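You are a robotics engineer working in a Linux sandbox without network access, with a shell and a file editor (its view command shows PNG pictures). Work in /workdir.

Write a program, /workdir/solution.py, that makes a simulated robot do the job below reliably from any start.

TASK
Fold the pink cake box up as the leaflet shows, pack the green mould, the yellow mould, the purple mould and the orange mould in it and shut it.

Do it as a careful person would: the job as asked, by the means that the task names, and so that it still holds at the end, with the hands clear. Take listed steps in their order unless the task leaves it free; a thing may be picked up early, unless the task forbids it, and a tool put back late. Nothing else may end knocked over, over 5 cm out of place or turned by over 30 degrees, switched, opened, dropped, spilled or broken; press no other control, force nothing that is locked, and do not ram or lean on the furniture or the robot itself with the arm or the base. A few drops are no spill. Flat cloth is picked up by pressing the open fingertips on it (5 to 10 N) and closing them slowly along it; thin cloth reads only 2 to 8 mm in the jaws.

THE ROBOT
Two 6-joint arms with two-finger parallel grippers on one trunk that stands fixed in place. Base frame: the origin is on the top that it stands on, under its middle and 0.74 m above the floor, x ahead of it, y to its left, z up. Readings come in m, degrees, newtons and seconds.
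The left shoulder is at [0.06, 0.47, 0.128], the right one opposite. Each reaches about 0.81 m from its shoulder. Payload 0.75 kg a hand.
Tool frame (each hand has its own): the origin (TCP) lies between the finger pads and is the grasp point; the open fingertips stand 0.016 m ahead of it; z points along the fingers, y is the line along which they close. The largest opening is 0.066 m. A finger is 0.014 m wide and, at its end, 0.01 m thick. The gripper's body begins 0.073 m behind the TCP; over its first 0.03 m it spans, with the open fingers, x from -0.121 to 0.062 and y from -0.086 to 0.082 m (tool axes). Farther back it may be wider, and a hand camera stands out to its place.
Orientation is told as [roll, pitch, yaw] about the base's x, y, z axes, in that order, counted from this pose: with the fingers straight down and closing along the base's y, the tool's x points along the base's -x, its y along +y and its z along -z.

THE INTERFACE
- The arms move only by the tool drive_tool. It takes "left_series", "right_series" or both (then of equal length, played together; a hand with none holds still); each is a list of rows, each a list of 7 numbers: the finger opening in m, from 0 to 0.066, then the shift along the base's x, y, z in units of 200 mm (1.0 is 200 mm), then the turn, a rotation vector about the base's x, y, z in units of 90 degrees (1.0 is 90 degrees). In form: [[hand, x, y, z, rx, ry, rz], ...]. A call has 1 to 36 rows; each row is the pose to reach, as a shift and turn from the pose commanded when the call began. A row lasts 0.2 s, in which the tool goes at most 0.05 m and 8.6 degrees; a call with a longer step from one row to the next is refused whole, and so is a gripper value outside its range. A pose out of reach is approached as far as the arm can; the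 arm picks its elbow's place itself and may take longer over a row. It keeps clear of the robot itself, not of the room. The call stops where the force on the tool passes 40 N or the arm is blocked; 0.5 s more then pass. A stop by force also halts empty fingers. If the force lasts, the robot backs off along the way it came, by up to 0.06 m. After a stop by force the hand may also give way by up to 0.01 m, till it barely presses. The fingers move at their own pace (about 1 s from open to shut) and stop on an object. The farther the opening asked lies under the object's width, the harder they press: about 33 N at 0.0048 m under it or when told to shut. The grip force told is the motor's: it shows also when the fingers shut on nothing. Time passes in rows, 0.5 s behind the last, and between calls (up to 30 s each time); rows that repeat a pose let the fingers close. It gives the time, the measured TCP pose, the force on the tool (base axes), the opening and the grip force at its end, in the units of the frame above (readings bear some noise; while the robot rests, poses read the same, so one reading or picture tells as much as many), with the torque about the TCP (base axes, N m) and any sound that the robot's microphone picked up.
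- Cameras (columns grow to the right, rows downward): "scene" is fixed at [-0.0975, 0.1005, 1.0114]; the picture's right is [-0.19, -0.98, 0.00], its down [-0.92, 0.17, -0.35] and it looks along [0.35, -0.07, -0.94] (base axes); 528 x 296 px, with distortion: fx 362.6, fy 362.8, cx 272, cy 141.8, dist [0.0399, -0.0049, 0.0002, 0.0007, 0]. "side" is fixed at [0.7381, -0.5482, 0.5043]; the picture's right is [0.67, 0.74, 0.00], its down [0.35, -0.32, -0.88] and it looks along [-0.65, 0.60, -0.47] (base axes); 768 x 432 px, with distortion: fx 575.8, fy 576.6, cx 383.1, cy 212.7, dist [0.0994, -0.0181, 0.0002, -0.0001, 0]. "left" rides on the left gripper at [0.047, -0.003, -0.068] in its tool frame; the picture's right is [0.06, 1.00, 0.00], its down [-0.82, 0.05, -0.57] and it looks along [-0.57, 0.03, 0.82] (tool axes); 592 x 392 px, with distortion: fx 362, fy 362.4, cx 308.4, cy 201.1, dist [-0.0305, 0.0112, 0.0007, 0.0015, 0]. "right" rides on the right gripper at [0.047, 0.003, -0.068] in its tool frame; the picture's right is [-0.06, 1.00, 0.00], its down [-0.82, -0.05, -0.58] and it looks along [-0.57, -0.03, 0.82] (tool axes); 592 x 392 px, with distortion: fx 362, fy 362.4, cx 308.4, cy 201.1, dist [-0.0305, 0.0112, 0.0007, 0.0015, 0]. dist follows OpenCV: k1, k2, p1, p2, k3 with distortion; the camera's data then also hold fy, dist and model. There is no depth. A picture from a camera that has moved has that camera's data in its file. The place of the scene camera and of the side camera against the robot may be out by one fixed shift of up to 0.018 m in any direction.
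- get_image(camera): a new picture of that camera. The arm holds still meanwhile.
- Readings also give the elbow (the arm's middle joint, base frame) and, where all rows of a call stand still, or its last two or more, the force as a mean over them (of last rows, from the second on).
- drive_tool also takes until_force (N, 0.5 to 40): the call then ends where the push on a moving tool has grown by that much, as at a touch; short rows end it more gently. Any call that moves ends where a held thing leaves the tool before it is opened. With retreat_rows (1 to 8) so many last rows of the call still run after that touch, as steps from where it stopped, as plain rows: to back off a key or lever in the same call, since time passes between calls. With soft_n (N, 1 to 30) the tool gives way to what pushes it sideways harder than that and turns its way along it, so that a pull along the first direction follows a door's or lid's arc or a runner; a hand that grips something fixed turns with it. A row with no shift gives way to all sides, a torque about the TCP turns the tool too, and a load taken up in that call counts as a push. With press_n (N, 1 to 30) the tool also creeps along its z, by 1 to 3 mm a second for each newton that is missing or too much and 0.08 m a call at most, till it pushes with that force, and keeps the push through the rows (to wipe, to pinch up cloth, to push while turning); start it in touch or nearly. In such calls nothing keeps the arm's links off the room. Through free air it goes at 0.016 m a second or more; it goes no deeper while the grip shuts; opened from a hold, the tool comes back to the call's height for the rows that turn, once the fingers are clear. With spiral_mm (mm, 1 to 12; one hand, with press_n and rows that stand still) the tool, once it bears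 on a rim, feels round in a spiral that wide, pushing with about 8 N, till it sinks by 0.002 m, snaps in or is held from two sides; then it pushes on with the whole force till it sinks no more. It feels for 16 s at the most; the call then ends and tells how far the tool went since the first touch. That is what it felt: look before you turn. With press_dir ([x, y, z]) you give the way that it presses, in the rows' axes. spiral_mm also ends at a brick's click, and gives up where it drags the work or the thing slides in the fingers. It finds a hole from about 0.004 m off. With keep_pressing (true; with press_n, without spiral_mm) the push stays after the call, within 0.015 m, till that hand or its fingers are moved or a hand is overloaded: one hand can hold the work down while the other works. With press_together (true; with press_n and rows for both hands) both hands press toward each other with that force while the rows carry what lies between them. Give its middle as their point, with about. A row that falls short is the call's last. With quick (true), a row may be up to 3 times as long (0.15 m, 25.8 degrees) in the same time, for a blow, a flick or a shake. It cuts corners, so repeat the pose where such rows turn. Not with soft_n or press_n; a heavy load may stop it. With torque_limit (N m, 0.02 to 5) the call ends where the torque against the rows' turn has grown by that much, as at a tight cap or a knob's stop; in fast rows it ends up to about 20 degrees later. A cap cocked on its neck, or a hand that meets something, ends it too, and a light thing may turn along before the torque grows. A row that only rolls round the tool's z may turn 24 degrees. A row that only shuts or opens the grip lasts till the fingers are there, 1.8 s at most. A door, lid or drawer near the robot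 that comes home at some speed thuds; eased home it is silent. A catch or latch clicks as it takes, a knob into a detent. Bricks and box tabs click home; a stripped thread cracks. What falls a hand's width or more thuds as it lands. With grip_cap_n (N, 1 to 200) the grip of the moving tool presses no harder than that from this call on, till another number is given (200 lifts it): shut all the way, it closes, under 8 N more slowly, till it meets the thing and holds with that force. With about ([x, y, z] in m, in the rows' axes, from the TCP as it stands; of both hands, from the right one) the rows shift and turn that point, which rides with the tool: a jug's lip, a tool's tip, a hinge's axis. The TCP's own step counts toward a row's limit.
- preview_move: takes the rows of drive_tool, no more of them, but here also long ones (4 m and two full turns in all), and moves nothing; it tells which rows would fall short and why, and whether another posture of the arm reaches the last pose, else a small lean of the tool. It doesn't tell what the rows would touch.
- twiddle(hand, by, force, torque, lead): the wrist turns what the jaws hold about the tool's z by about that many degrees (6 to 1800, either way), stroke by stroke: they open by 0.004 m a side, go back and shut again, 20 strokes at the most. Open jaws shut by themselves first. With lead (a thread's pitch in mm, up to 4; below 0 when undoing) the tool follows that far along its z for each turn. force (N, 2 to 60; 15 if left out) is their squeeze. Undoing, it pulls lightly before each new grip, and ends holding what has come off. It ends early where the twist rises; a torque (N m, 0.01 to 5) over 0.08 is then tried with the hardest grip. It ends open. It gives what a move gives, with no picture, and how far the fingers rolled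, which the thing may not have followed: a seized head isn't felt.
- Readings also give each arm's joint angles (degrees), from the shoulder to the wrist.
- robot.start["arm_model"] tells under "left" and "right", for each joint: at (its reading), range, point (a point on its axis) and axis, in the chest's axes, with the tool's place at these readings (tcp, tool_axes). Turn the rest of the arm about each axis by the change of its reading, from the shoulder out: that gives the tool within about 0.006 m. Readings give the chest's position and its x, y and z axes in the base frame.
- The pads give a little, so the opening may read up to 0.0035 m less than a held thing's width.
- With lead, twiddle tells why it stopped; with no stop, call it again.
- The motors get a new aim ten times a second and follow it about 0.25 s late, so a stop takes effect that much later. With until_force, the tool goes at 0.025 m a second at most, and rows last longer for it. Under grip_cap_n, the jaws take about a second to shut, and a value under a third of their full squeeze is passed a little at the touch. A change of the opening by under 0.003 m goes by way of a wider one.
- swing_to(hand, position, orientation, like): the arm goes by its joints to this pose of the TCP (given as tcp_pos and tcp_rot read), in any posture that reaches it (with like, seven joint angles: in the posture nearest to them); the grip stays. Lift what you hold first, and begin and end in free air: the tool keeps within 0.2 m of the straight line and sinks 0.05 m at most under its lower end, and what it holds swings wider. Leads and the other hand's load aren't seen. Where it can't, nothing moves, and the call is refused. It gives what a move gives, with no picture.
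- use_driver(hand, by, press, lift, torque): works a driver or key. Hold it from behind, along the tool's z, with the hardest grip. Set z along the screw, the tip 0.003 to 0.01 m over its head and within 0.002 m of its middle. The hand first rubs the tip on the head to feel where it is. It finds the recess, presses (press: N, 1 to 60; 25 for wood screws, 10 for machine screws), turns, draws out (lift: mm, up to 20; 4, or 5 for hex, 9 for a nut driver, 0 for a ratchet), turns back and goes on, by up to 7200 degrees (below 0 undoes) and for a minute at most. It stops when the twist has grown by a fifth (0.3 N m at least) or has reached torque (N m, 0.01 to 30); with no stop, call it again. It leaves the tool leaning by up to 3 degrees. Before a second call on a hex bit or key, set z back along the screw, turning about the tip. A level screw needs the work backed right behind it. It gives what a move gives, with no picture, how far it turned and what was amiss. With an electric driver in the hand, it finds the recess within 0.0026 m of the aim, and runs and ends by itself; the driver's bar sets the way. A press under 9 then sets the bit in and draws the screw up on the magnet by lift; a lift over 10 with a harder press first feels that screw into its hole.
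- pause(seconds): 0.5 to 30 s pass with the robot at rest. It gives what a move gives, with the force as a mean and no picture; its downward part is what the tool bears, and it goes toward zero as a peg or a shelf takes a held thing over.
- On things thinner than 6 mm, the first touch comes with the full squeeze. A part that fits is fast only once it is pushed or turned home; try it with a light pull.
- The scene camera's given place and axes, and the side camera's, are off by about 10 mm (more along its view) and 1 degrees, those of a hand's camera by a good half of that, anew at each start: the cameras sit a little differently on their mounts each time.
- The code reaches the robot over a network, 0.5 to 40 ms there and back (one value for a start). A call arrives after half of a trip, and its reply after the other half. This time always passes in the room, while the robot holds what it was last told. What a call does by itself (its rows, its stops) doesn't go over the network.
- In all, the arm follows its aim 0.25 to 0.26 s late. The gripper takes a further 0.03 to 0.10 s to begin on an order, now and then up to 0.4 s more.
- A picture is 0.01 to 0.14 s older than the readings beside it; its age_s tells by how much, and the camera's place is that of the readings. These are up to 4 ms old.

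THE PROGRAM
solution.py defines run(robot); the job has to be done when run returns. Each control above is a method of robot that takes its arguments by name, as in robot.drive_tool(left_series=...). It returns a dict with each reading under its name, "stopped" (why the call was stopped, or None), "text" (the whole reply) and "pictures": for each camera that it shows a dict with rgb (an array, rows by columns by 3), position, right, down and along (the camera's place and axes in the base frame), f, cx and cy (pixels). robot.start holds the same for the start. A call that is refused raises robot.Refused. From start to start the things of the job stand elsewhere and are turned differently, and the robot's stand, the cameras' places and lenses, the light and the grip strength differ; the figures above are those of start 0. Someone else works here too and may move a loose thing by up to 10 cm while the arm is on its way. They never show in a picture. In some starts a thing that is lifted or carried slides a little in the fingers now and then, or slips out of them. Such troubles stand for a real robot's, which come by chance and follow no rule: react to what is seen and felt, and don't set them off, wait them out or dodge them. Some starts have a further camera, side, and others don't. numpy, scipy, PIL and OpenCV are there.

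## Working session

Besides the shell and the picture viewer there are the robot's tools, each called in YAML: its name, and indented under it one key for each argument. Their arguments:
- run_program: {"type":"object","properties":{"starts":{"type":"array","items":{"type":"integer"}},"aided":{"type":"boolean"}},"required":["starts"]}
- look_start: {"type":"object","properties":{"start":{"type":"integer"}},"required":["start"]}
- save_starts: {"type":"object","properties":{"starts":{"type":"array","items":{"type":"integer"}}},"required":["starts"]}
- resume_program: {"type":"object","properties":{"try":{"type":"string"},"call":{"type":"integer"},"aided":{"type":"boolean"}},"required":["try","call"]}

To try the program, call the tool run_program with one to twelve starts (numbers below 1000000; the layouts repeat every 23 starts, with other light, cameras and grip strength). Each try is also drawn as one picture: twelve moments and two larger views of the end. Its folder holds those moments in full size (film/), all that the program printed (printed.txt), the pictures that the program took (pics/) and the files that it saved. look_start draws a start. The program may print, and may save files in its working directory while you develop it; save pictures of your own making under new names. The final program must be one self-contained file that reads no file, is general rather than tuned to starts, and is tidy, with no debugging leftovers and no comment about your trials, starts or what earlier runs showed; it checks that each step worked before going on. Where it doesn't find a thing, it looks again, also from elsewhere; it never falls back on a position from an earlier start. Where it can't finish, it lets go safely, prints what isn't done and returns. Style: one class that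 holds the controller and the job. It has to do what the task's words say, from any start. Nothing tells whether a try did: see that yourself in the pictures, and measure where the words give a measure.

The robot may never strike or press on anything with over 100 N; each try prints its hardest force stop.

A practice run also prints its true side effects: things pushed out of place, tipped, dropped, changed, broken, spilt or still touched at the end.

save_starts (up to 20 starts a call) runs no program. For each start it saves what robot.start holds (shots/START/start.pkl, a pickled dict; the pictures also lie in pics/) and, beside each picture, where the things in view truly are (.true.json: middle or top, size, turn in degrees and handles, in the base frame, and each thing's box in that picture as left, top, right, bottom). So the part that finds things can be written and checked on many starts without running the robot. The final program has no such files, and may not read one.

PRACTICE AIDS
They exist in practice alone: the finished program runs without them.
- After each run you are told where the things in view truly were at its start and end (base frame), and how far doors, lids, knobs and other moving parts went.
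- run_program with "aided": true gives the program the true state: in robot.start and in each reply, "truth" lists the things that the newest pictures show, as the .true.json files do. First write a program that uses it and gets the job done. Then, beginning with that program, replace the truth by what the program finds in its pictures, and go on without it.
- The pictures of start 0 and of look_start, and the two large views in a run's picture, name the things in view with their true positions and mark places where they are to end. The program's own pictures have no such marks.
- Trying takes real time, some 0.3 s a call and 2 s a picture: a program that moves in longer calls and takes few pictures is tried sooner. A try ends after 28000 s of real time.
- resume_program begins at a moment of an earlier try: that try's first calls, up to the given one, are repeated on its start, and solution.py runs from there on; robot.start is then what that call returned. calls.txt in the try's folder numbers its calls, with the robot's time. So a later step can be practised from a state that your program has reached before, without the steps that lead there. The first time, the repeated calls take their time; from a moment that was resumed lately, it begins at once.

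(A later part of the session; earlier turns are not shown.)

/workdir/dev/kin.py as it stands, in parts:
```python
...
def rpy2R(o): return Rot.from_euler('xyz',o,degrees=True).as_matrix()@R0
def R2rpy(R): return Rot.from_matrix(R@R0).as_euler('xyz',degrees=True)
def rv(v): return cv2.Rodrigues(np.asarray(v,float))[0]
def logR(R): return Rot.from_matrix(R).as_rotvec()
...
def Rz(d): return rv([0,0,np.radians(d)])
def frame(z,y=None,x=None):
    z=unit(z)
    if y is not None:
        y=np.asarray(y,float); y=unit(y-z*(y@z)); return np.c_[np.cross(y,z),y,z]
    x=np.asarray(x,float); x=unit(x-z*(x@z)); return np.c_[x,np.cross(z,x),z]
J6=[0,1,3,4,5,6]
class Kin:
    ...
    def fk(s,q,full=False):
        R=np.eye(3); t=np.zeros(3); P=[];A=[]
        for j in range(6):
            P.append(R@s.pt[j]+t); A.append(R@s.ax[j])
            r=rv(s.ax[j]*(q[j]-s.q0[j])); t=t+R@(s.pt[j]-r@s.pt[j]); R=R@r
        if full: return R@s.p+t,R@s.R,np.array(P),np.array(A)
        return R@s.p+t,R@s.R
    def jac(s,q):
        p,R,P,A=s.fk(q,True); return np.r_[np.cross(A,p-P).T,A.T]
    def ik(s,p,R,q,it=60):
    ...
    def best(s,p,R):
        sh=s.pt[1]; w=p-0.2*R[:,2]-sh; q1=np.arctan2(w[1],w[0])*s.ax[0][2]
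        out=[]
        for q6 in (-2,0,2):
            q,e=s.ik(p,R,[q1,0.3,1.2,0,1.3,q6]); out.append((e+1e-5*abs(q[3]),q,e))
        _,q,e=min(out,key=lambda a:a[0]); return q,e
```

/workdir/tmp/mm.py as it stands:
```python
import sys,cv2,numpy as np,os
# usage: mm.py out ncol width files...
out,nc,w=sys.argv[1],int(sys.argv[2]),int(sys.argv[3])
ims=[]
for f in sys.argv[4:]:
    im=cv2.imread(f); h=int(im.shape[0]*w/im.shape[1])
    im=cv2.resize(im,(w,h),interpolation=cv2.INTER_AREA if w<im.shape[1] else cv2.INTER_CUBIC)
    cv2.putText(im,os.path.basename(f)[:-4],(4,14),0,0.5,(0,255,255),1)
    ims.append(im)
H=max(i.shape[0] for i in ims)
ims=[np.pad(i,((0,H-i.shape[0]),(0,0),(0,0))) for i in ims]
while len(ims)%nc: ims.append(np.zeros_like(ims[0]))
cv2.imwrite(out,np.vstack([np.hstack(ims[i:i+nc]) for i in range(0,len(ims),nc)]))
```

```bash
cd /workdir/dev; cat > fitk.py <<'E'
from edge import *
from scipy.optimize import least_squares
np.set_printoptions(precision=2,suppress=True,linewidth=200)
out=pickle.load(open('poses.pkl','rb'))
def grav(K,q):
    p,R,P,A=K.fk(q,True)
    ms=[(1,.79,P[1]+.74*(P[2]-P[1])),(2,.32,P[2]+.53*(P[3]-P[2])),(3,.41,.5*(P[3]+P[4])),(4,.115,P[4]+.047*R[:,2]),(5,.6,p+R@[-.028,0,-.095])]
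    return np.array([sum(A[j]@np.cross(c-P[j],[0,0,-9.81*m]) for k,m,c in ms if k>=j) for j in range(6)])
for run in('006_start9','006_start11'):
  st=pickle.load(open(f'../runs/{run}/log.pkl','rb'))['start']
  for h in('right','left'):
    K=Kin(st,h); O=[o for o in out if o['run']==run and o['h']==h and o['n']>120 and o['e']<.45]
    rows=[]
    for o in O:
        r=o['r'];q=np.radians(np.array(r[h+'_joint angles'])[J6]); p,R,P,A=K.fk(q,True); tau=grav(K,q)
        y=np.r_[logR(o['R']@o['Rc'].T),o['t']-o['tc']]
        Jq=np.r_[A.T,np.cross(A,o['tc']-P).T]; Jc=np.block([[R,np.zeros((3,3))],[np.zeros((3,3)),R]])
        C=np.linalg.inv(o['H'])*1.0**2+np.diag([.002**2]*3+[.0005**2]*3); W=np.linalg.cholesky(np.linalg.inv(C)).T
        qc,_=K.ik(*o['cmd'],q)
        rows.append((y,Jq,Jc,tau,W,q,qc,p-np.array(r[h+'_tcp_pos']),o['tc']-p))
    print(run,h,len(O),'fk err mm',np.abs([r[7] for r in rows]).max(0)*1e3)
    for name in('off','off+flex','off+flex+lash','off+flex+lash+cyc'):
        Ms=[];sg=[]
        for y,Jq,Jc,tau,W,q,qc,_,_ in rows:
            M=[Jq,Jc];sg=[.03]*6+[.02]*3+[.008]*3
            if 'flex' in name: M.append(Jq*tau); sg+=[.03]*6
            if 'lash' in name: M.append(Jq*np.tanh(tau/.03)); sg+=[.01]*6
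            if 'cyc' in name: M+=[Jq*np.sin(q),Jq*np.cos(q)]; sg+=[.01]*12
            Ms.append(np.hstack(M))
        A=np.vstack([r[4]@M for r,M in zip(rows,Ms)]+[np.diag(1/np.array(sg))]); b=np.r_[np.concatenate([r[4]@r[0] for r in rows]),np.zeros(len(sg))]
        x=np.linalg.lstsq(A,b,rcond=None)[0]; E=np.array([r[0]-M@x for r,M in zip(rows,Ms)])
        Et=np.array([e[3:]+np.cross(e[:3],-r[8]) for e,r in zip(E,rows)])
        print(' ',name,'chi %.2f'%np.sqrt(np.mean((A@x-b)**2)),'rot',np.degrees(E[:,:3].std(0)),'tcp',Et.std(0)*1e3)
        if name in('off+flex',): print('     off',np.degrees(x[:6]),'cam',np.degrees(x[6:9]),x[9:12]*1e3,'rest',np.degrees(x[12:]))
    D=np.degrees([r[5]-r[6] for r in rows]); T=np.array([r[3] for r in rows])
    print('   q-qc mean',D.mean(0),'std',D.std(0),'tau mean',T.mean(0),'slope',np.array([np.polyfit(T[:,j],D[:,j],1)[0] for j in range(1,6)]))
E
python3 fitk.py
```

```text
006_start9 right 24 fk err mm [0.53 0.52 0.67]
  off chi 1.65 rot [0.42 0.31 0.23] tcp [1.05 1.42 1.31]
  off+flex chi 1.59 rot [0.43 0.3  0.23] tcp [1.01 1.38 1.28]
     off [-0.02 -0.17 -0.29  1.07 -0.34 -0.22] cam [ 0.19 -0.19 -0.23] [-4.17  6.2   6.56] rest [ 0.   -0.    0.19  0.4  -0.49  0.53]
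  off+flex+lash chi 1.56 rot [0.44 0.29 0.23] tcp [1.01 1.38 1.29]
  off+flex+lash+cyc chi 1.44 rot [0.43 0.3  0.2 ] tcp [1.   1.38 1.17]
   q-qc mean [-0.02  1.14  0.72 -0.02 -0.02  0.05] std [0.24 0.69 0.56 0.31 0.25 0.44] tau mean [ 0.    7.29  3.39 -0.    0.    0.01] slope [-0.04 -1.99  1.47  0.93  3.2 ]
006_start9 left 20 fk err mm [0.28 0.44 0.47]
  off chi 1.63 rot [0.42 0.36 0.16] tcp [1.31 1.43 1.21]
  off+flex chi 1.58 rot [0.44 0.37 0.15] tcp [1.32 1.44 1.16]
     off [ 1.38  0.38  0.04 -1.73 -1.01  0.42] cam [ 0.16 -0.37 -0.42] [-3.71  2.78  5.64] rest [ 0.    0.03 -0.12  0.01  0.07 -1.33]
  off+flex+lash chi 1.54 rot [0.44 0.36 0.15] tcp [1.33 1.44 1.16]
  off+flex+lash+cyc chi 1.42 rot [0.44 0.36 0.1 ] tcp [1.33 1.3  1.13]
   q-qc mean [ 0.03  0.69  0.48 -0.16  0.01 -0.16] std [0.25 0.48 0.43 0.37 0.21 0.37] tau mean [ 0.    5.2   3.37 -0.05  0.01  0.  ] slope [-0.2  -0.36  1.84  0.74 -2.53]
006_start11 right 24 fk err mm [0.52 0.33 0.46]
  off chi 1.43 rot [0.35 0.35 0.15] tcp [1.39 1.41 1.03]
  off+flex chi 1.35 rot [0.37 0.33 0.16] tcp [1.45 1.33 1.05]
     off [ 2.2   0.25  0.03 -3.5  -1.21 -0.52] cam [-0.83 -0.42 -0.17] [-1.03 -3.22 -1.81] rest [-0.   -0.04 -0.12  0.59 -0.31  0.72]
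  off+flex+lash chi 1.33 rot [0.36 0.33 0.16] tcp [1.45 1.35 1.04]
  off+flex+lash+cyc chi 1.22 rot [0.35 0.33 0.15] tcp [1.55 1.28 1.04]
   q-qc mean [ 0.03  0.78  0.53  0.01 -0.03  0.02] std [0.24 0.47 0.43 0.31 0.23 0.44] tau mean [ 0.    4.83  3.26 -0.07 -0.08 -0.01] slope [-0.08 -0.06  1.03  1.01  4.96]
006_start11 left 24 fk err mm [0.6  0.34 0.59]
  off chi 1.44 rot [0.33 0.28 0.12] tcp [0.86 1.26 0.9 ]
  off+flex chi 1.26 rot [0.34 0.24 0.13] tcp [0.81 1.28 0.54]
     off [ 1.85 -0.84 -0.29 -1.8  -2.37  0.17] cam [ 0.53 -0.15 -0.19] [-2.57  2.37  4.99] rest [ 0.    0.09  0.06  0.34 -0.39  0.4 ]
  off+flex+lash chi 1.23 rot [0.34 0.24 0.13] tcp [0.8  1.28 0.54]
  off+flex+lash+cyc chi 1.16 rot [0.33 0.25 0.13] tcp [0.79 1.31 0.47]
   q-qc mean [ 0.01  1.06  0.56 -0.11  0.06 -0.04] std [0.24 0.73 0.68 0.31 0.37 0.4 ] tau mean [ 0.    7.08  3.44 -0.11  0.04 -0.  ] slope [-0.3  -2.07  1.69  2.17  5.34]
```

```bash
cd /workdir/dev; cat > exp2.py <<'E'
def run(robot):
    st=robot.start; K={h:Kin(st,h) for h in('left','right')}; log=[]
    h='right'; p=np.array([0.22,-0.0,0.08]); R=frame([0,.4,-1],y=[0,1,0])
    q,e=K[h].best(p,R)
    r=robot.swing_to(hand=h,position=p.tolist(),orientation=R2rpy(R).tolist(),like=np.insert(np.degrees(q),2,0).tolist())
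    print(robot.preview_move(right_series=[[0,0,0,0,0,0,0]]))
    print(robot.preview_move(right_series=[[0,0,3,0,0,0,0]]))
    def rec(r,tag):
        nonlocal q
        q,_=K[h].ik(p,R,q)
        log.append(dict(tag=tag,p=p.copy(),R=R.copy(),qc=q.copy(),r={k:v for k,v in r.items() if k not in('pictures','truth')}))
    rec(r,'swing')
    def step(d,w=(0,0,0),tag='',n=1):
        nonlocal p,R
        r=robot.drive_tool(right_series=[[0,*(np.array(d)/.2*(i+1)/n).tolist(),*(np.array(w)/90*(i+1)/n).tolist()] for i in range(n)])
        p=p+d;R=rv(np.radians(w))@R; rec(r,tag); return r
    r=step([0,0,0],tag='close'); print(r.keys())
    rec(robot.pause(seconds=2),'pause')
    for ax,name in((2,'z'),(0,'x'),(1,'y')):
        for sg,n in((1,8),(-1,12),(1,4)):
            for i in range(n): step(np.eye(3)[ax]*sg*.002,tag=name)
    for ax,name in((2,'rz'),(0,'rx')):
        for sg,n in((1,5),(-1,8),(1,3)):
            for i in range(n): step(np.zeros(3),np.eye(3)[ax]*sg*.5,tag=name)
    step([0,0,-.035],tag='down',n=3)
    for i in range(14): step([0,0,-.003],tag='press')
    rec(robot.pause(seconds=2),'pause')
    for i in range(10): r=step([-.004,0,0],tag='dragx')
    print(r['text']); 
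    robot.get_image(camera='side')
    step([0,0,.1],tag='up',n=5)
    pickle.dump(dict(log=log,start=st),open('log.pkl','wb'))
E
cat kin.py exp2.py > ../solution.py
```

```text
(no output)
```

run_program:
  starts: [11]
  aided: true

```text
start 11: the program ran to its end; ended at 104 s after 137 calls; force stops 0; side effects: none; picture: runs/007_start11/film.png
truly, at the start (base frame, m): pink cake box middle [0.222, -0.118, 0.002], turned 89.0 degrees; mould middle [0.07, 0.339, 0.02], turned -129.0 degrees; pink cake box inside top [0.218, -0.118, 0.003], turned 89.0 degrees; mould middle [0.017, 0.274, 0.02], turned -122.0 degrees; mould middle [0.135, 0.286, 0.02], turned -115.0 degrees; mould middle [0.083, 0.221, 0.02], turned -108.0 degrees; pink cake box left inner wall middle [0.218, -0.317, 0.002], turned to 0.0 degrees (shut 90.0, open 0.0); pink cake box left front ear middle [0.3, -0.248, 0.002], turned to -0.0 degrees (shut 90.0, open 0.0); pink cake box left wall top middle [0.218, -0.286, 0.002], turned to 0.0 degrees (shut 90.0, open 0.0); pink cake box left outer wall middle [0.219, -0.255, 0.002], turned to -0.0 degrees (shut 90.0, open 0.0); small white board middle [0.076, 0.28, 0.005], turned -129.0 degrees; pink cake box right inner wall middle [0.226, 0.08, 0.002], turned to 0.0 degrees (shut 90.0, open 0.0); pink cake box left back ear middle [0.139, -0.245, 0.002], turned to 0.0 degrees (shut 90.0, open 0.0); pink cake box right wall top middle [0.225, 0.05, 0.002], turned to 0.0 degrees (shut 90.0, open 0.0); pink cake box front wall middle [0.304, -0.12, 0.002], turned to -0.0 degrees (shut 90.0, open 0.0); pink cake box right front ear middle [0.305, 0.009, 0.002], turned to -0.0 degrees (shut 90.0, open 0.0)
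truly, at the end (base frame, m): pink cake box middle [0.196, -0.116, 0.002], turned 92.0 degrees; mould middle [0.07, 0.339, 0.02], turned -129.0 degrees; pink cake box inside top [0.192, -0.116, 0.003], turned 92.0 degrees; mould middle [0.017, 0.274, 0.02], turned -122.0 degrees; mould middle [0.135, 0.286, 0.02], turned -115.0 degrees; mould middle [0.083, 0.221, 0.02], turned -108.0 degrees; pink cake box right outer wall middle [0.193, 0.02, 0.002], turned to 0.0 degrees (shut 90.0, open 0.0); pink cake box right wall top middle [0.192, 0.052, 0.002], turned to 0.7 degrees (shut 90.0, open 0.0); pink cake box right back ear middle [0.112, 0.01, 0.002], turned to 0.1 degrees (shut 90.0, open 0.0); pink cake box right inner wall middle [0.191, 0.082, 0.002], turned to 0.0 degrees (shut 90.0, open 0.0); pink cake box right front ear middle [0.274, 0.014, 0.002], turned to 0.1 degrees (shut 90.0, open 0.0); pink cake box back wall middle [0.114, -0.118, 0.002], turned to 0.0 degrees (shut 90.0, open 0.0); pink cake box right lid wing middle [0.03, -0.003, 0.002], turned to 0.1 degrees (shut 90.0, open 0.0); pink cake box front wall middle [0.278, -0.114, 0.002], turned to 0.1 degrees (shut 90.0, open 0.0); pink cake box lid middle [0.034, -0.12, 0.002], turned to -0.0 degrees (shut 90.0, open 0.0); pink cake box tuck flap middle [-0.043, -0.122, 0.002], turned to -0.0 degrees (shut 90.0, open 0.0)
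truly, parts that move: pink cake box left inner wall turns from 90 (shut) to 0 (open) degrees: 0 at the start, 0 to 0 on the way, 0 at the end; pink cake box left front ear turns from 90 (shut) to 0 (open) degrees: -0 at the start, -0 to -0 on the way, -0 at the end; pink cake box left wall top turns from 90 (shut) to 0 (open) degrees: 0 at the start, 0 to 0 on the way, 0 at the end; pink cake box left outer wall turns from 90 (shut) to 0 (open) degrees: -0 at the start, -0 to -0 on the way, -0 at the end; pink cake box right inner wall turns from 90 (shut) to 0 (open) degrees: 0 at the start, 0 to 0 on the way, 0 at the end; pink cake box left back ear turns from 90 (shut) to 0 (open) degrees: 0 at the start, 0 to 0 on the way, 0 at the end; pink cake box right wall top turns from 90 (shut) to 0 (open) degrees: 0 at the start, 0 to 0.8 on the way, 0.7 at the end; pink cake box front wall turns from 90 (shut) to 0 (open) degrees: -0 at the start, -0 to 0.1 on the way, 0.1 at the end
hut_open': [90.0, 0.0]}, {'name': 'pink cake box right front ear', 'centre': [0.305, 0.009, 0.002], 'handles': [[0.302, 0.027, 0.002]], 'moves': 'turns', 'axis': [1.0, -0.02, 0.0], 'pivot': [0.307, -0.015, 0.002], 'now': -0.0, 'shut_open': [90.0, 0.0]}, {'name': 'pink cake box back wall', 'centre': [0.14, -0.117, 0.002], 'moves': 'turns', 'axis': [0.02, 1.0, 0.0], 'pivot': [0.168, -0.117, 0.002], 'now': -0.0, 'shut_open': [90.0, 0.0]}, {'name': 'pink cake box front wall', 'centre': [0.304, -0.12, 0.002], 'moves': 'turns', 'axis': [-0.02, -1.0, 0.0], 'pivot': [0.276, -0.119, 0.002], 'now': -0.0, 'shut_open': [90.0, 0.0]}, {'name': 'pink cake box right lid wing', 'centre': [0.061, 0.002, 0.002], 'handles': [[0.05, 0.021, 0.002]], 'moves': 'turns', 'axis': [1.0, -0.02, 0.0], 'pivot': [0.063, -0.018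, 0.002], 'now': 0.0, 'shut_open': [90.0, 0.0]}, {'name': 'pink cake box lid', 'centre': [0.059, -0.115, 0.002], 'moves': 'turns', 'axis': [0.02, 1.0, 0.0], 'pivot': [0.112, -0.116, 0.002], 'now': -0.0, 'shut_open': [90.0, 0.0]}, {'name': 'pink cake box left outer wall', 'centre': [0.219, -0.255, 0.002], 'moves': 'turns', 'axis': [-1.0, 0.02, 0.0], 'pivot': [0.22, -0.227, 0.002], 'now': -0.0, 'shut_open': [90.0, 0.0]}], 'pictures': {}}
dict_keys(['stopped', 'text', 'time', 'left_tcp_pos', 'left_tcp_rot', 'left_wrist_force', 'left_mean force', 'left_ft_torque', 'left_finger_gap', 'left_finger_force', 'left_joint angles', 'left_elbow', 'right_tcp_pos', 'right_tcp_rot', 'right_wrist_force', 'right_mean force', 'right_ft_torque', 'right_finger_gap', 'right_finger_force', 'right_joint angles', 'right_elbow', "right joints allow a turn about the tool's z of", 'chest position', 'chest axes', 'truth', 'pictures'])
time: 102.1
left_tcp_pos: [0.3262, 0.3555, 0.2379]
left_tcp_rot: [0.3, 0.9, -0.1]
left_wrist_force: [-0.4, -0.1, -0.1]
left_ft_torque: [-0.01, 0.02, 0.05]
left_finger_gap: 0.0661
left_finger_force: 0.0
left_joint angles: [23.2, -12.5, 0.0, 101.7, 0.1, 91.7, 23.1]
left_elbow: [0.0541, 0.4699, 0.4337]
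right_tcp_pos: [0.2058, 0.0049, 0.0168]
right_tcp_rot: [24.2, -1.3, -2.1]
right_wrist_force: [9.1, 3.7, 15.8]
right_ft_torque: [-0.18, -0.05, 0.11]
right_finger_gap: 0.0
right_finger_force: 23.5
right_joint angles: [70.6, 23.9, 0.0, 102.7, 11.8, 30.4, 63.4]
right_elbow: [0.1194, -0.3054, 0.3784]
right joints allow a turn about the tool's z of: [110.0, -240.0]
chest position: [-0.0, -0.0001, 0.1281]
chest axes: [[1.0, 0.0, 0.0001], [0.0, 1.0, 0.0], [-0.0001, 0.0, 1.0]]
```

```bash
cd /workdir/dev; head -2 ../runs/007_start11/printed.txt | cut -c1-500; python3 - <<'E'
from kin import *
np.set_printoptions(precision=1,suppress=True,linewidth=200)
d=pickle.load(open('../runs/007_start11/log.pkl','rb'));L=d['log'];K=Kin(d['start'],'right')
for i,l in enumerate(L):
    if l['tag'] in('z','x','y','rz','rx') and i%3: continue
    r=l['r'];p=np.array(r['right_tcp_pos']);q,_=K.ik(p,rpy2R(r['right_tcp_rot']),l['qc'])
    print(l['tag'],(l['p']-L[0]['p'])*1e3,(p-l['p'])*1e3,np.array2string(np.degrees(q-l['qc']),precision=2),np.array(r['right_wrist_force']))
E
```

```text
{'stopped': None, 'text': 'every row is in reach', 'every row is in reach': '', 'truth': [{'name': 'pink cake box', 'centre': [0.222, -0.118, 0.002], 'size': [0.216, 0.108, 0.003], 'yaw': 89.0, 'tilt': 0, 'foot_top_z': [0.0, 0.003]}, {'name': 'mould', 'centre': [0.07, 0.339, 0.02], 'size': [0.043, 0.043, 0.021], 'yaw': -129.0, 'tilt': 0, 'foot_top_z': [0.01, 0.031]}, {'name': 'pink cake box inside', 'top': [0.218, -0.118, 0.003], 'size': [0.172, 0.081], 'yaw': 89.0}, {'name': 'mould', 'centre': 
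{'stopped': None, 'text': 'right hand would fall short: row 1 (row 1: joint 2 at its end (1 is at the shoulder); short by 0.428 m and 0.0 degrees; no clear posture reaches the last pose from here)', 'right hand would fall short': 'row 1 (row 1: joint 2 at its end (1 is at the shoulder); short by 0.428 m and 0.0 degrees; no clear posture reaches the last pose from here)', 'truth': [{'name': 'pink cake box', 'centre': [0.222, -0.118, 0.002], 'size': [0.216, 0.108, 0.003], 'yaw': 89.0, 'tilt': 0, '
swing [0. 0. 0.] [-1.5 -7.1 -9.7] [-0.1   0.33  1.11 -0.21  0.23 -0.19] [-3.5 -9.2  1. ]
close [0. 0. 0.] [-1.9 -5.4 -9.3] [-0.07  0.49  0.82  0.07  0.24 -0.17] [-1.7 -5.1  1.6]
pause [0. 0. 0.] [-1.8 -5.1 -9.2] [-0.06  0.54  0.73  0.06  0.28 -0.16] [-1.1 -5.5  0.6]
z [0. 0. 2.] [ -1.8  -5.2 -11.2] [-0.03  0.66  0.96  0.   -0.11 -0.16] [-1.8 -7.7 -1.5]
z [0. 0. 8.] [ -1.8  -5.5 -15.2] [-0.06  1.17  0.87  0.03  0.03 -0.29] [-0.9 -5.2 -2.4]
z [ 0.  0. 14.] [ -2.   -5.6 -18.9] [-0.01  1.59  0.88 -0.06 -0.01 -0.22] [-0.3 -1.6 -4.3]
z [ 0.  0. 12.] [ -1.3  -5.1 -15.9] [-0.08  1.34  0.72 -0.02  0.1  -0.29] [ 1.8  2.6 -1.5]
z [0. 0. 6.] [-0.2 -2.5 -9.1] [-0.03  0.9   0.15 -0.26  0.27  0.03] [2.8 4.6 0.3]
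z [0. 0. 0.] [ 0.1 -1.4 -5.1] [-0.    0.54  0.   -0.29  0.22  0.39] [0.5 1.1 4.5]
z [ 0.  0. -6.] [ 0.3 -1.6 -5.1] [-0.07  0.5   0.1  -0.14  0.11  0.12] [1.  0.9 4. ]
z [ 0.  0. -4.] [-0.7 -2.8 -9.3] [-0.02  0.79  0.42 -0.08 -0.06  0.11] [0.7 1.7 0.5]
x [2. 0. 0.] [ -4.   -5.  -14.5] [ 0.24  1.04  0.95 -0.09 -0.09  0.16] [-3.1 -5.  -1.3]
x [8. 0. 0.] [ -4.9  -4.9 -11.8] [ 0.36  0.66  1.03 -0.2  -0.03  0.36] [-3.6 -6.1 -1.1]
x [14.  0.  0.] [-4.2 -4.5 -9.3] [ 0.27  0.41  0.96 -0.12  0.    0.12] [-4.8 -8.6 -0.6]
x [12.  0.  0.] [ 0.1 -4.9 -9.6] [-0.26  0.66  0.63  0.05  0.16 -0.38] [-0.7 -2.8  1. ]
x [6. 0. 0.] [  1.   -3.2 -10.4] [-0.27  1.04  0.2   0.03  0.2  -0.27] [3.3 4.8 1.2]
x [0. 0. 0.] [  1.9  -3.  -12.5] [-0.37  1.45 -0.07  0.03  0.39 -0.34] [ 4.8  7.7 -0.8]
x [-6.  0.  0.] [  0.5  -3.6 -14.8] [-0.22  1.61  0.11 -0.01  0.34 -0.18] [ 4.9  9.8 -2.1]
x [-4.  0.  0.] [ -3.4  -3.4 -15.7] [ 0.26  1.48  0.49 -0.13  0.02  0.23] [ 1.6  5.4 -3.4]
y [0. 2. 0.] [ -4.   -4.  -12.5] [ 0.3   0.93  0.76 -0.14 -0.01  0.26] [-3.7 -7.3 -1.3]
y [0. 8. 0.] [-2.3 -5.4 -9.6] [-0.    0.42  1.    0.08  0.   -0.26] [-4.3 -9.3 -1.1]
y [ 0. 14.  0.] [ -0.2  -6.3 -10.1] [-0.29  0.43  1.09  0.18 -0.05 -0.51] [ -3.7 -10.6  -0.7]
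y [ 0. 12.  0.] [  0.9  -2.4 -10.6] [-0.18  1.14  0.05 -0.08  0.19 -0.13] [1.9 5.  1.3]
y [0. 6. 0.] [ -1.8  -3.1 -17.2] [ 0.11  1.77  0.29 -0.17  0.04  0.18] [ 3.6 10.5 -1.9]
y [0. 0. 0.] [ -2.8  -2.1 -15.2] [ 0.25  1.72 -0.03 -0.23  0.41  0.23] [ 3.2 11.5 -1.3]
y [ 0. -6.  0.] [ -3.1  -1.8 -15.2] [ 0.27  1.78 -0.09 -0.14  0.44  0.21] [ 3.4 10.6 -1.7]
y [ 0. -4.  0.] [ -2.2  -5.2 -14.8] [ 0.02  1.2   0.75 -0.07  0.07 -0.05] [-1.6 -5.1 -2.4]
rz [0. 0. 0.] [ -1.4  -5.9 -10.8] [-0.06  0.53  1.09 -0.13 -0.15  0.17] [-3.1 -6.8 -0.1]
rz [0. 0. 0.] [ -3.8  -5.3 -10.1] [ 0.14  0.39  1.21  0.18 -0.22  0.01] [-4.2 -9.   0. ]
rz [0. 0. 0.] [-1.5 -4.1 -9. ] [-0.    0.58  0.67 -0.07  0.04 -0.18] [ 0.6 -1.5  1.2]
rz [0. 0. 0.] [ 0.6 -4.4 -9.1] [-0.21  0.68  0.5  -0.2   0.16 -0.43] [-0.3 -2.7  0.1]
rz [0. 0. 0.] [ 0.7 -3.4 -9.2] [-0.17  0.8   0.37 -0.21  0.05  0.14] [1.1 0.1 0.9]
rz [0. 0. 0.] [-1.1 -2.9 -9.1] [ 0.1   0.68  0.55 -0.34 -0.17  0.54] [0.  0.5 1.2]
rx [0. 0. 0.] [ -2.   -1.4 -10.7] [ 0.22  1.33 -0.3  -0.41  0.7   0.35] [1.5 6.3 1.2]
rx [0. 0. 0.] [ -2.3  -1.4 -14. ] [ 0.25  1.5   0.18 -0.21 -0.15  0.01] [ 3.1  9.1 -0.6]
rx [0. 0. 0.] [ -2.9  -5.8 -13.5] [-0.01  0.85  1.11  0.28 -0.13 -0.29] [-2.5 -5.2 -2.1]
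rx [0. 0. 0.] [ 0.1 -5.6 -9.5] [-0.24  0.46  0.97 -0.   -0.14 -0.18] [-2.9 -9.2 -0.7]
rx [0. 0. 0.] [-1.1 -3.2 -8.4] [ 0.01  0.72  0.29 -0.15  0.35  0.55] [-1.  -3.2  2.4]
down [  0.   0. -35.] [-0.2 -2.4 -4.9] [ 0.07  0.37  0.25 -0.63  0.03  0.97] [0.6 0.3 3.4]
press [  0.   0. -38.] [-0.1 -2.2 -4.3] [ 0.07  0.35  0.14 -0.66  0.15  1.01] [0.9 1.3 4.3]
press [  0.   0. -41.] [-0.4 -2.4 -3.6] [ 0.08  0.25  0.16 -0.65  0.25  0.93] [0.2 1.5 3.3]
press [  0.   0. -44.] [-0.1 -2.4 -4.5] [ 0.06  0.35  0.19 -0.66  0.1   1.  ] [0.7 2.  4.3]
press [  0.   0. -47.] [-0.2 -2.5 -4.6] [ 0.05  0.35  0.21 -0.6   0.1   0.85] [0.7 1.2 3.6]
press [  0.   0. -50.] [-0.4 -2.6 -5. ] [ 0.1   0.32  0.39 -0.64 -0.19  0.87] [0.3 1.7 3.5]
press [  0.   0. -53.] [-0.3 -2.4 -5. ] [ 0.09  0.36  0.33 -0.65 -0.16  0.88] [0.2 1.4 4. ]
press [  0.   0. -56.] [-0.3 -2.1 -4.2] [ 0.08  0.38  0.09 -0.67  0.19  0.97] [0.6 1.2 4.6]
press [  0.   0. -59.] [-0.3 -1.8 -1.7] [ 0.06  0.06  0.15 -0.52  0.18  0.63] [ 0.3 -0.1  5.6]
press [  0.   0. -62.] [ 0.3 -0.6  1. ] [ 0.05 -0.15 -0.03 -0.57  0.23  0.78] [ 0.2 -1.4 10. ]
press [  0.   0. -65.] [0.5 0.2 3.4] [ 0.08 -0.41 -0.05 -0.6   0.17  0.92] [-1.4 -4.6 13.4]
press [  0.   0. -68.] [0.8 1.3 6.2] [ 0.09 -0.66 -0.18 -0.6   0.23  0.95] [-2.2 -5.1 15.2]
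press [  0.   0. -71.] [1.3 2.4 8.7] [ 0.07 -0.87 -0.31 -0.58  0.26  0.93] [-1.  -4.8 17.4]
press [  0.   0. -74.] [ 1.7  3.9 11.6] [ 0.06 -1.08 -0.5  -0.43  0.28  0.71] [-2.4 -4.9 19.6]
press [  0.   0. -77.] [ 2.4  5.2 14.2] [ 0.03 -1.3  -0.6  -0.35  0.18  0.72] [-2.7 -8.5 21.5]
pause [  0.   0. -77.] [ 2.4  5.4 14.2] [-0.03 -1.27 -0.61 -0.01  0.17  0.32] [-2.9 -7.1 21.9]
dragx [ -4.   0. -77.] [ 6.4  5.4 14.1] [-0.51 -1.09 -0.88  0.18  0.22 -0.3 ] [ 0.9 -3.2 21.6]
dragx [ -8.   0. -77.] [10.4  5.2 14. ] [-0.92 -0.97 -1.04  0.09  0.11 -0.5 ] [ 2.2 -1.7 19.8]
dragx [-12.   0. -77.] [14.5  5.1 14.1] [-1.32 -0.94 -1.02 -0.   -0.32 -0.65] [ 5.5  0.3 18.3]
dragx [-16.   0. -77.] [18.5  4.9 14.2] [-1.74 -0.85 -1.18 -0.1  -0.39 -0.63] [ 6.7  3.  15.9]
dragx [-20.   0. -77.] [22.5  4.8 14.2] [-2.16 -0.73 -1.35 -0.2  -0.46 -0.6 ] [ 8.6  4.5 14.5]
dragx [-24.   0. -77.] [24.9  4.2 14.6] [-2.47 -0.8  -1.29 -0.15 -0.53 -0.65] [ 9.7  5.9 13.5]
dragx [-28.   0. -77.] [25.6  3.7 14.4] [-2.56 -0.82 -1.25 -0.29 -0.47 -0.53] [10.3  4.4 14.6]
dragx [-32.   0. -77.] [26.6  3.8 14.2] [-2.67 -0.8  -1.21 -0.29 -0.63 -0.47] [10.7  4.  14.7]
dragx [-36.   0. -77.] [26.5  4.4 14.1] [-2.63 -0.71 -1.38 -0.49 -0.47 -0.25] [ 8.8  2.8 16.1]
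dragx [-40.   0. -77.] [25.8  4.9 13.8] [-2.56 -0.7  -1.31 -0.4  -0.64 -0.37] [ 9.1  3.7 15.8]
up [-40.   0.  23.] [ -0.8  -5.7 -20.7] [-0.13  1.82  0.93  0.09 -0.11 -0.42] [-0.2 -0.1 -6. ]
```

```bash
cd /workdir/dev; cat > ctl.py <<'E'
SIDE={'left':1,'right':-1}
TIP=.016
class Ctl:
    def __init__(s,robot,state=None):
        s.rb=robot; s.r=robot.start; s.log=[]; s.fric=[]
        st=state['start'] if state else robot.start
        s.st0={k:st[k] for k in('arm_model',)}
        s.K={h:Kin(st,h) for h in SIDE}
        s.off={h:np.zeros(6) for h in SIDE}; s.cam={h:np.zeros(6) for h in SIDE}
        s.cmd={h:s.read(h) for h in SIDE}; s.gap={h:.066 for h in SIDE}
        s.dirn={h:np.zeros(6) for h in SIDE}; s.qd={h:s.qread(h) for h in SIDE}
        s.truth=s.r.get('truth')
    def read(s,h): return np.array(s.r[h+'_tcp_pos']),rpy2R(s.r[h+'_tcp_rot'])
    def qread(s,h): return s.K[h].ik(*s.read(h),np.radians(np.array(s.r[h+'_joint angles'])[J6]),it=3)[0]
    def pose(s,h):
        p,R=s.K[h].fk(s.qread(h)+s.off[h]); return p+TIP*R[:,2],R
    def aim(s,h):
        p,R=s.K[h].fk(s.qd[h]+s.off[h]); return p+TIP*R[:,2],R
    def grav(s,h,q):
        p,R,P,A=s.K[h].fk(q,True)
        ms=[(1,.79,P[1]+.74*(P[2]-P[1])),(2,.32,P[2]+.53*(P[3]-P[2])),(3,.41,.5*(P[3]+P[4])),(4,.115,P[4]+.047*R[:,2]),(5,.6,p+R@[-.028,0,-.095])]
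        return np.array([sum(A[j]@np.cross(c-P[j],[0,0,-9.81*m]) for k,m,c in ms if k>=j) for j in range(6)])
    KP=np.array([110,265,227,40,40,15.])
    def ff(s,h,q,d):
        t=s.grav(h,q)
        sag=np.radians(np.array([0,.16,.16,0,0,0])*t)
        band=np.radians(np.array([.28,.35,.35,.2,.22,.3])+np.array([0,.05,.055,0,0,0])*np.abs(t))
        return q-sag+band*d
    def take(s,r):
        if 'time' in r: s.r=r
        if 'truth' in r: s.truth=r['truth']
        if r.get('stopped'): print('  STOP',r['stopped'])
        for k in r:
            if 'sound' in k or 'heard' in k or 'micro' in k: print('  SOUND',k,r[k])
        return r
    def solve(s,h,p,R,q=None):
        p=np.asarray(p)-TIP*R[:,2]
        q,e=s.K[h].best(p,R) if q is None else s.K[h].ik(p,R,q+s.off[h])
        if e>2e-3: print('  unreachable',h,np.round(p,3),round(e,4),np.degrees(q).round())
        return q-s.off[h]
    def swing(s,h,p,R,q=None):
        q=s.solve(h,p,R,q); qc=s.ff(h,q,0); pc,Rc=s.K[h].fk(qc)
        o=R2rpy(Rc)
        s.take(s.rb.swing_to(hand=h,position=pc.tolist(),orientation=o.tolist(),like=np.insert(np.degrees(qc),2,0).tolist()))
        s.cmd[h]=(pc,Rc); s.qd[h]=q; s.dirn[h]=np.zeros(6)
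    def track(s,h,way,v,w):
        """way: list of (p,R,gap[,force]); gives rows' aims"""
        p0,R0_=s.aim(h); g0=s.gap[h]; f0=getattr(s,'F',{}).get(h,np.zeros(3)); out=[]
        for wp in way:
            p,R,g=wp[:3]; f=np.asarray(wp[3],float) if len(wp)>3 else np.zeros(3)
            p=p0 if p is None else np.asarray(p,float); R=R0_ if R is None else R; g=g0 if g is None else g
            a=logR(R@R0_.T); n=max(1,int(np.ceil(max(np.linalg.norm(p-p0)/(v*.2),np.degrees(np.linalg.norm(a))/(w*.2),abs(g-g0)/.012,np.linalg.norm(f-f0)/5)-1e-6)))
            for i in range(1,n+1): t=i/n; out.append((p0+t*(p-p0),rv(a*t)@R0_,g0+t*(g-g0),f0+t*(f-f0)))
            p0,R0_,g0,f0=p,R,g,f
        return out
    def go(s,left=None,right=None,v=.08,w=30,hold=1,**kw):
        T={h:s.track(h,way,v,w) for h,way in(('left',left),('right',right)) if way}
        n=max(len(t) for t in T.values()); C={}
        if not hasattr(s,'F'): s.F={}
        for h,t in T.items():
            t+= [t[-1]]*(n-len(t)+hold); q=s.qd[h]; d=s.dirn[h]; C[h]=[]
            if not d.any():
                q=s.qread(h)
            for p,R,g,f in t:
                q1=s.solve(h,p,R,q); d=np.clip(d+(q1-q)/np.radians(.1),-1,1); q=q1
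                Jt=s.K[h].jac(q); tq=Jt.T@np.r_[f,np.cross(TIP*R[:,2],f)]
                C[h].append((*s.K[h].fk(s.ff(h,q,d)+tq/s.KP),g))
            s.qd[h]=q; s.dirn[h]=d; s.gap[h]=g; s.F[h]=f
        n+=hold
        for i in range(0,n,36):
            args={}
            for h in C:
                p0,R0_=s.cmd[h]; seg=C[h][i:i+36]
                args[h+'_series']=[[float(np.clip(g,0,.066)),*((p-p0)/.2).tolist(),*(logR(R@R0_.T)/(np.pi/2)).tolist()] for p,R,g in seg]
                s.cmd[h]=seg[-1][:2]
            r=s.take(s.rb.drive_tool(**args,**kw))
        for h in C: s.fric.append((h,s.qd[h],s.qread(h),s.dirn[h],s.grav(h,s.qd[h]),s.F[h]))
        return r
    def pic(s,c):
        return s.take(s.rb.get_image(camera=c))['pictures'][c]
    def say(s,tag,hs=('left','right'),parts=None):
        o=f'{tag} t={s.r["time"]}'
        for h in hs:
            p,R=s.pose(h); o+=f' {h[0].upper()} err{np.round((p-s.aim(h)[0])*1e3,1)} z{p[2]*1e3:.1f} F{s.r[h+"_wrist_force"]} g{s.r[h+"_finger_gap"]*1e3:.1f}'
        print(o)
        if parts is not None: s.angles(parts)
    def angles(s,parts=''):
        o='    '
        for t in s.truth or []:
            n=t['name']
            if n=='pink cake box': o+=f"box{t['centre']} y{t['yaw']} t{t['tilt']} "
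            elif 'now' in t and (abs(t['now'])>1): o+=''.join(w[0] for w in n[14:].split()).upper()+f"={t['now']:.0f} "
        print(o)
    def box(s):
        b=[t for t in s.truth if t['name']=='pink cake box'][0]; c=np.array(b['centre']);c[2]=0
        return c,Rz(b['yaw']-90)
def tilt(az,deg,roll=0):
    """fingers lean by deg toward azimuth az; roll 0: closing line level (camera side above), 90: closing line in the vertical plane"""
    d=Rz(az)@np.array([np.sin(np.radians(deg)),0,-np.cos(np.radians(deg))])
    return frame(d,y=Rz(az)@[0,1,0])@Rz(roll)
E
cat > exp3.py <<'E'
def run(robot):
    s=Ctl(robot)
    s.off={'right':np.radians([2.2,.25,.03,-3.5,-1.21,-.52]),'left':np.radians([1.85,-.84,-.29,-1.8,-2.37,.17])}
    s.off['right'][1:3]+=np.radians([-.04*4.8,-.12*3.3]); s.off['left'][1:3]+=np.radians([.09*7,.06*3.4])
    c,B=s.box(); W=lambda x,y,z:c+B@np.array([x,y,z])/1000
    RL=tilt(-80,30,0)
    s.swing('left',W(0,40,80),RL); s.go(left=[(W(0,40,30),RL,0)]); s.say('above',['left'])
    s.go(left=[(W(0,40,3),RL,0),(None,None,None,[0,0,-8])],v=.04); s.say('press',['left'])
    RR=tilt(0,0,0)
    s.swing('right',W(150,-40,100),tilt(180,40,-90))
    RR=tilt(180,40,-90); print(np.degrees(s.qd['right']).round())
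    g=.04
    lo=lambda p,R:p+R[:,1]*np.sign(R[2,1])*g/2
    s.go(right=[(lo(W(125,-40,20),RR),RR,g)]); s.say('near',['right'])
    s.go(right=[(lo(W(125,-40,0),RR),RR,g),(None,None,None,[0,0,-3])],v=.03); s.say('down',['right'])
    s.pic('right')
    for x in(115,110,106):
        s.go(right=[(lo(W(x,-40,0),RR),RR,g,[0,0,-3])],v=.03); s.say('in',['right'],'')
    s.pic('right');s.pic('side')
    for a in(10,20,30,45,60,75,90):
        r=52 if a<30 else 46
        s.go(right=[(lo(W(54+r*np.cos(np.radians(a)),-40,r*np.sin(np.radians(a))),RR),RR,g)],v=.03); s.say(f'arc{a}',['right'],'')
        if a in(30,90): s.pic('right');s.pic('side')
    s.go(right=[(lo(W(130,-40,50),RR),RR,g)]); s.say('off',['right'],'')
    s.take(robot.pause(seconds=5)); s.say('later',['right'],'')
    s.pic('side')
E
cat kin.py ctl.py exp3.py > ../solution.py
```

```text
(no output)
```

run_program:
  starts: [11]
  aided: true

```text
start 11: the program ran to its end; ended at 31 s after 26 calls; force stops 0; side effects: cake box is still touched; picture: runs/008_start11/film.png
truly, at the start (base frame, m): pink cake box middle [0.222, -0.118, 0.002], turned 89.0 degrees; mould middle [0.07, 0.339, 0.02], turned -129.0 degrees; pink cake box inside top [0.218, -0.118, 0.003], turned 89.0 degrees; mould middle [0.017, 0.274, 0.02], turned -122.0 degrees; mould middle [0.135, 0.286, 0.02], turned -115.0 degrees; mould middle [0.083, 0.221, 0.02], turned -108.0 degrees; pink cake box left inner wall middle [0.218, -0.317, 0.002], turned to 0.0 degrees (shut 90.0, open 0.0); pink cake box left front ear middle [0.3, -0.248, 0.002], turned to -0.0 degrees (shut 90.0, open 0.0); pink cake box left wall top middle [0.218, -0.286, 0.002], turned to 0.0 degrees (shut 90.0, open 0.0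); pink cake box left outer wall middle [0.219, -0.255, 0.002], turned to -0.0 degrees (shut 90.0, open 0.0); small white board middle [0.076, 0.28, 0.005], turned -129.0 degrees; pink cake box right inner wall middle [0.226, 0.08, 0.002], turned to 0.0 degrees (shut 90.0, open 0.0); pink cake box left back ear middle [0.139, -0.245, 0.002], turned to 0.0 degrees (shut 90.0, open 0.0); pink cake box right wall top middle [0.225, 0.05, 0.002], turned to 0.0 degrees (shut 90.0, open 0.0); pink cake box front wall middle [0.304, -0.12, 0.002], turned to -0.0 degrees (shut 90.0, open 0.0); pink cake box right front ear middle [0.305, 0.009, 0.002], turned to -0.0 degrees (shut 90.0, open 0.0)
truly, at the end (base frame, m): pink cake box middle [0.222, -0.119, 0.002], turned 89.0 degrees; mould middle [0.07, 0.339, 0.02], turned -129.0 degrees; pink cake box inside top [0.218, -0.119, 0.003], turned 89.0 degrees; mould middle [0.017, 0.274, 0.02], turned -122.0 degrees; mould middle [0.135, 0.286, 0.02], turned -115.0 degrees; mould middle [0.083, 0.221, 0.02], turned -108.0 degrees; pink cake box right outer wall middle [0.225, 0.018, 0.002], turned to 0.0 degrees (shut 90.0, open 0.0); pink cake box front wall middle [0.304, -0.121, 0.002], turned to 0.0 degrees (shut 90.0, open 0.0); pink cake box back wall middle [0.14, -0.117, 0.002], turned to 0.0 degrees (shut 90.0, open 0.0); pink cake box right back ear middle [0.144, 0.011, 0.002], turned to 0.0 degrees (shut 90.0, open 0.0); pink cake box right front ear middle [0.305, 0.008, 0.002], turned to 0.0 degrees (shut 90.0, open 0.0); pink cake box right wall top middle [0.225, 0.049, 0.002], turned to -0.0 degrees (shut 90.0, open 0.0); pink cake box left front ear middle [0.3, -0.249, 0.002], turned to 0.0 degrees (shut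 90.0, open 0.0); pink cake box right inner wall middle [0.226, 0.08, 0.002], turned to -0.0 degrees (shut 90.0, open 0.0); pink cake box lid middle [0.06, -0.116, 0.002], turned to -0.0 degrees (shut 90.0, open 0.0); pink cake box left outer wall middle [0.219, -0.255, 0.002], turned to 0.0 degrees (shut 90.0, open 0.0)
truly, parts that move: pink cake box left inner wall turns from 90 (shut) to 0 (open) degrees: 0 at the start, 0 to 0 on the way, 0 at the end; pink cake box left front ear turns from 90 (shut) to 0 (open) degrees: -0 at the start, -0 to -0 on the way, 0 at the end; pink cake box left wall top turns from 90 (shut) to 0 (open) degrees: 0 at the start, 0 to 0 on the way, -0 at the end; pink cake box left outer wall turns from 90 (shut) to 0 (open) degrees: -0 at the start, -0 to -0 on the way, 0 at the end; pink cake box right inner wall turns from 90 (shut) to 0 (open) degrees: 0 at the start, 0 to 0 on the way, -0 at the end; pink cake box left back ear turns from 90 (shut) to 0 (open) degrees: 0 at the start, 0 to 0 on the way, 0 at the end; pink cake box right wall top turns from 90 (shut) to 0 (open) degrees: 0 at the start, 0 to 0 on the way, -0 at the end; pink cake box front wall turns from 90 (shut) to 0 (open) degrees: -0 at the start, -0 to -0 on the way, 0 at the end
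above t=3.7 L err[ 0.1  1.2 -0.8] z29.2 F[1.0, -1.2, 3.8] g0.0
press t=5.7 L err[0.4 0.4 4. ] z7.0 F[1.0, -5.5, 13.1] g0.0
[ 32.  43.  55.  27. 116. 129.]
near t=9.8 R err[-0.7 -1.  -0.2] z32.6 F[11.3, 6.9, -2.8] g40.4
down t=11.6 R err[ 0.1 -0.7  6.8] z19.6 F[3.2, 1.1, 17.7] g38.3
in t=12.7 R err[ 9.3 -0.8  6.8] z19.7 F[13.0, 6.7, 6.3] g40.3
    box[0.222, -0.119, 0.002] y89.0 t0 
in t=13.7 R err[12.8 -1.   6.9] z19.7 F[15.3, 7.1, 4.7] g40.6
    box[0.222, -0.119, 0.002] y89.0 t0 
in t=14.6 R err[15.  -1.6  6.6] z19.5 F[16.2, 6.7, 7.3] g40.6
    box[0.222, -0.119, 0.002] y89.0 t0 
arc10 t=15.8 R err[-1.   0.8  1.4] z23.3 F[0.4, 1.1, -4.9] g40.1
    box[0.222, -0.119, 0.002] y89.0 t0 
arc20 t=16.9 R err[-0.2 -0.3 -0.5] z30.2 F[10.5, 6.6, -3.7] g40.1
    box[0.222, -0.119, 0.002] y89.0 t0 
arc30 t=18.1 R err[-0.4 -0.2 -1.5] z34.3 F[9.9, 6.0, -2.7] g40.1
    box[0.222, -0.119, 0.002] y89.0 t0 
arc45 t=19.4 R err[ 0.  -0.3 -1.1] z44.3 F[8.1, 6.9, -3.2] g40.1
    box[0.222, -0.119, 0.002] y89.0 t0 
arc60 t=20.8 R err[ 0.2  0.2 -0.8] z51.8 F[9.8, 7.1, -2.1] g40.1
    box[0.222, -0.119, 0.002] y89.0 t0 
arc75 t=22.1 R err[ 1.  -0.6 -0.5] z56.8 F[9.7, 6.3, -2.2] g40.1
    box[0.222, -0.119, 0.002] y89.0 t0 
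arc90 t=23.4 R err[ 0.1 -0.9 -0.6] z58.3 F[9.2, 5.8, -2.2] g40.1
    box[0.222, -0.119, 0.002] y89.0 t0 
off t=25.2 R err[ 0.7  0.2 -0.3] z62.6 F[-9.8, -6.6, 0.3] g40.1
    box[0.222, -0.119, 0.002] y89.0 t0 
later t=30.7 R err[ 1.4  0.  -0.5] z62.4 F[-7.3, -4.0, 0.3] g40.1
    box[0.222, -0.119, 0.002] y89.0 t0
```

```bash
cd /workdir; ls runs/008_start11/pics/*.png; python3 tmp/mm.py tmp/v.png 3 560 $(ls runs/008_start11/pics/*.png | tail -n +5 | head -6)
```

```text
runs/008_start11/pics/000_left.png
runs/008_start11/pics/000_right.png
runs/008_start11/pics/000_scene.png
runs/008_start11/pics/000_side.png
runs/008_start11/pics/009_right.png
runs/008_start11/pics/013_right.png
runs/008_start11/pics/014_side.png
runs/008_start11/pics/019_right.png
runs/008_start11/pics/020_side.png
runs/008_start11/pics/026_right.png
runs/008_start11/pics/027_side.png
runs/008_start11/pics/031_side.png
```

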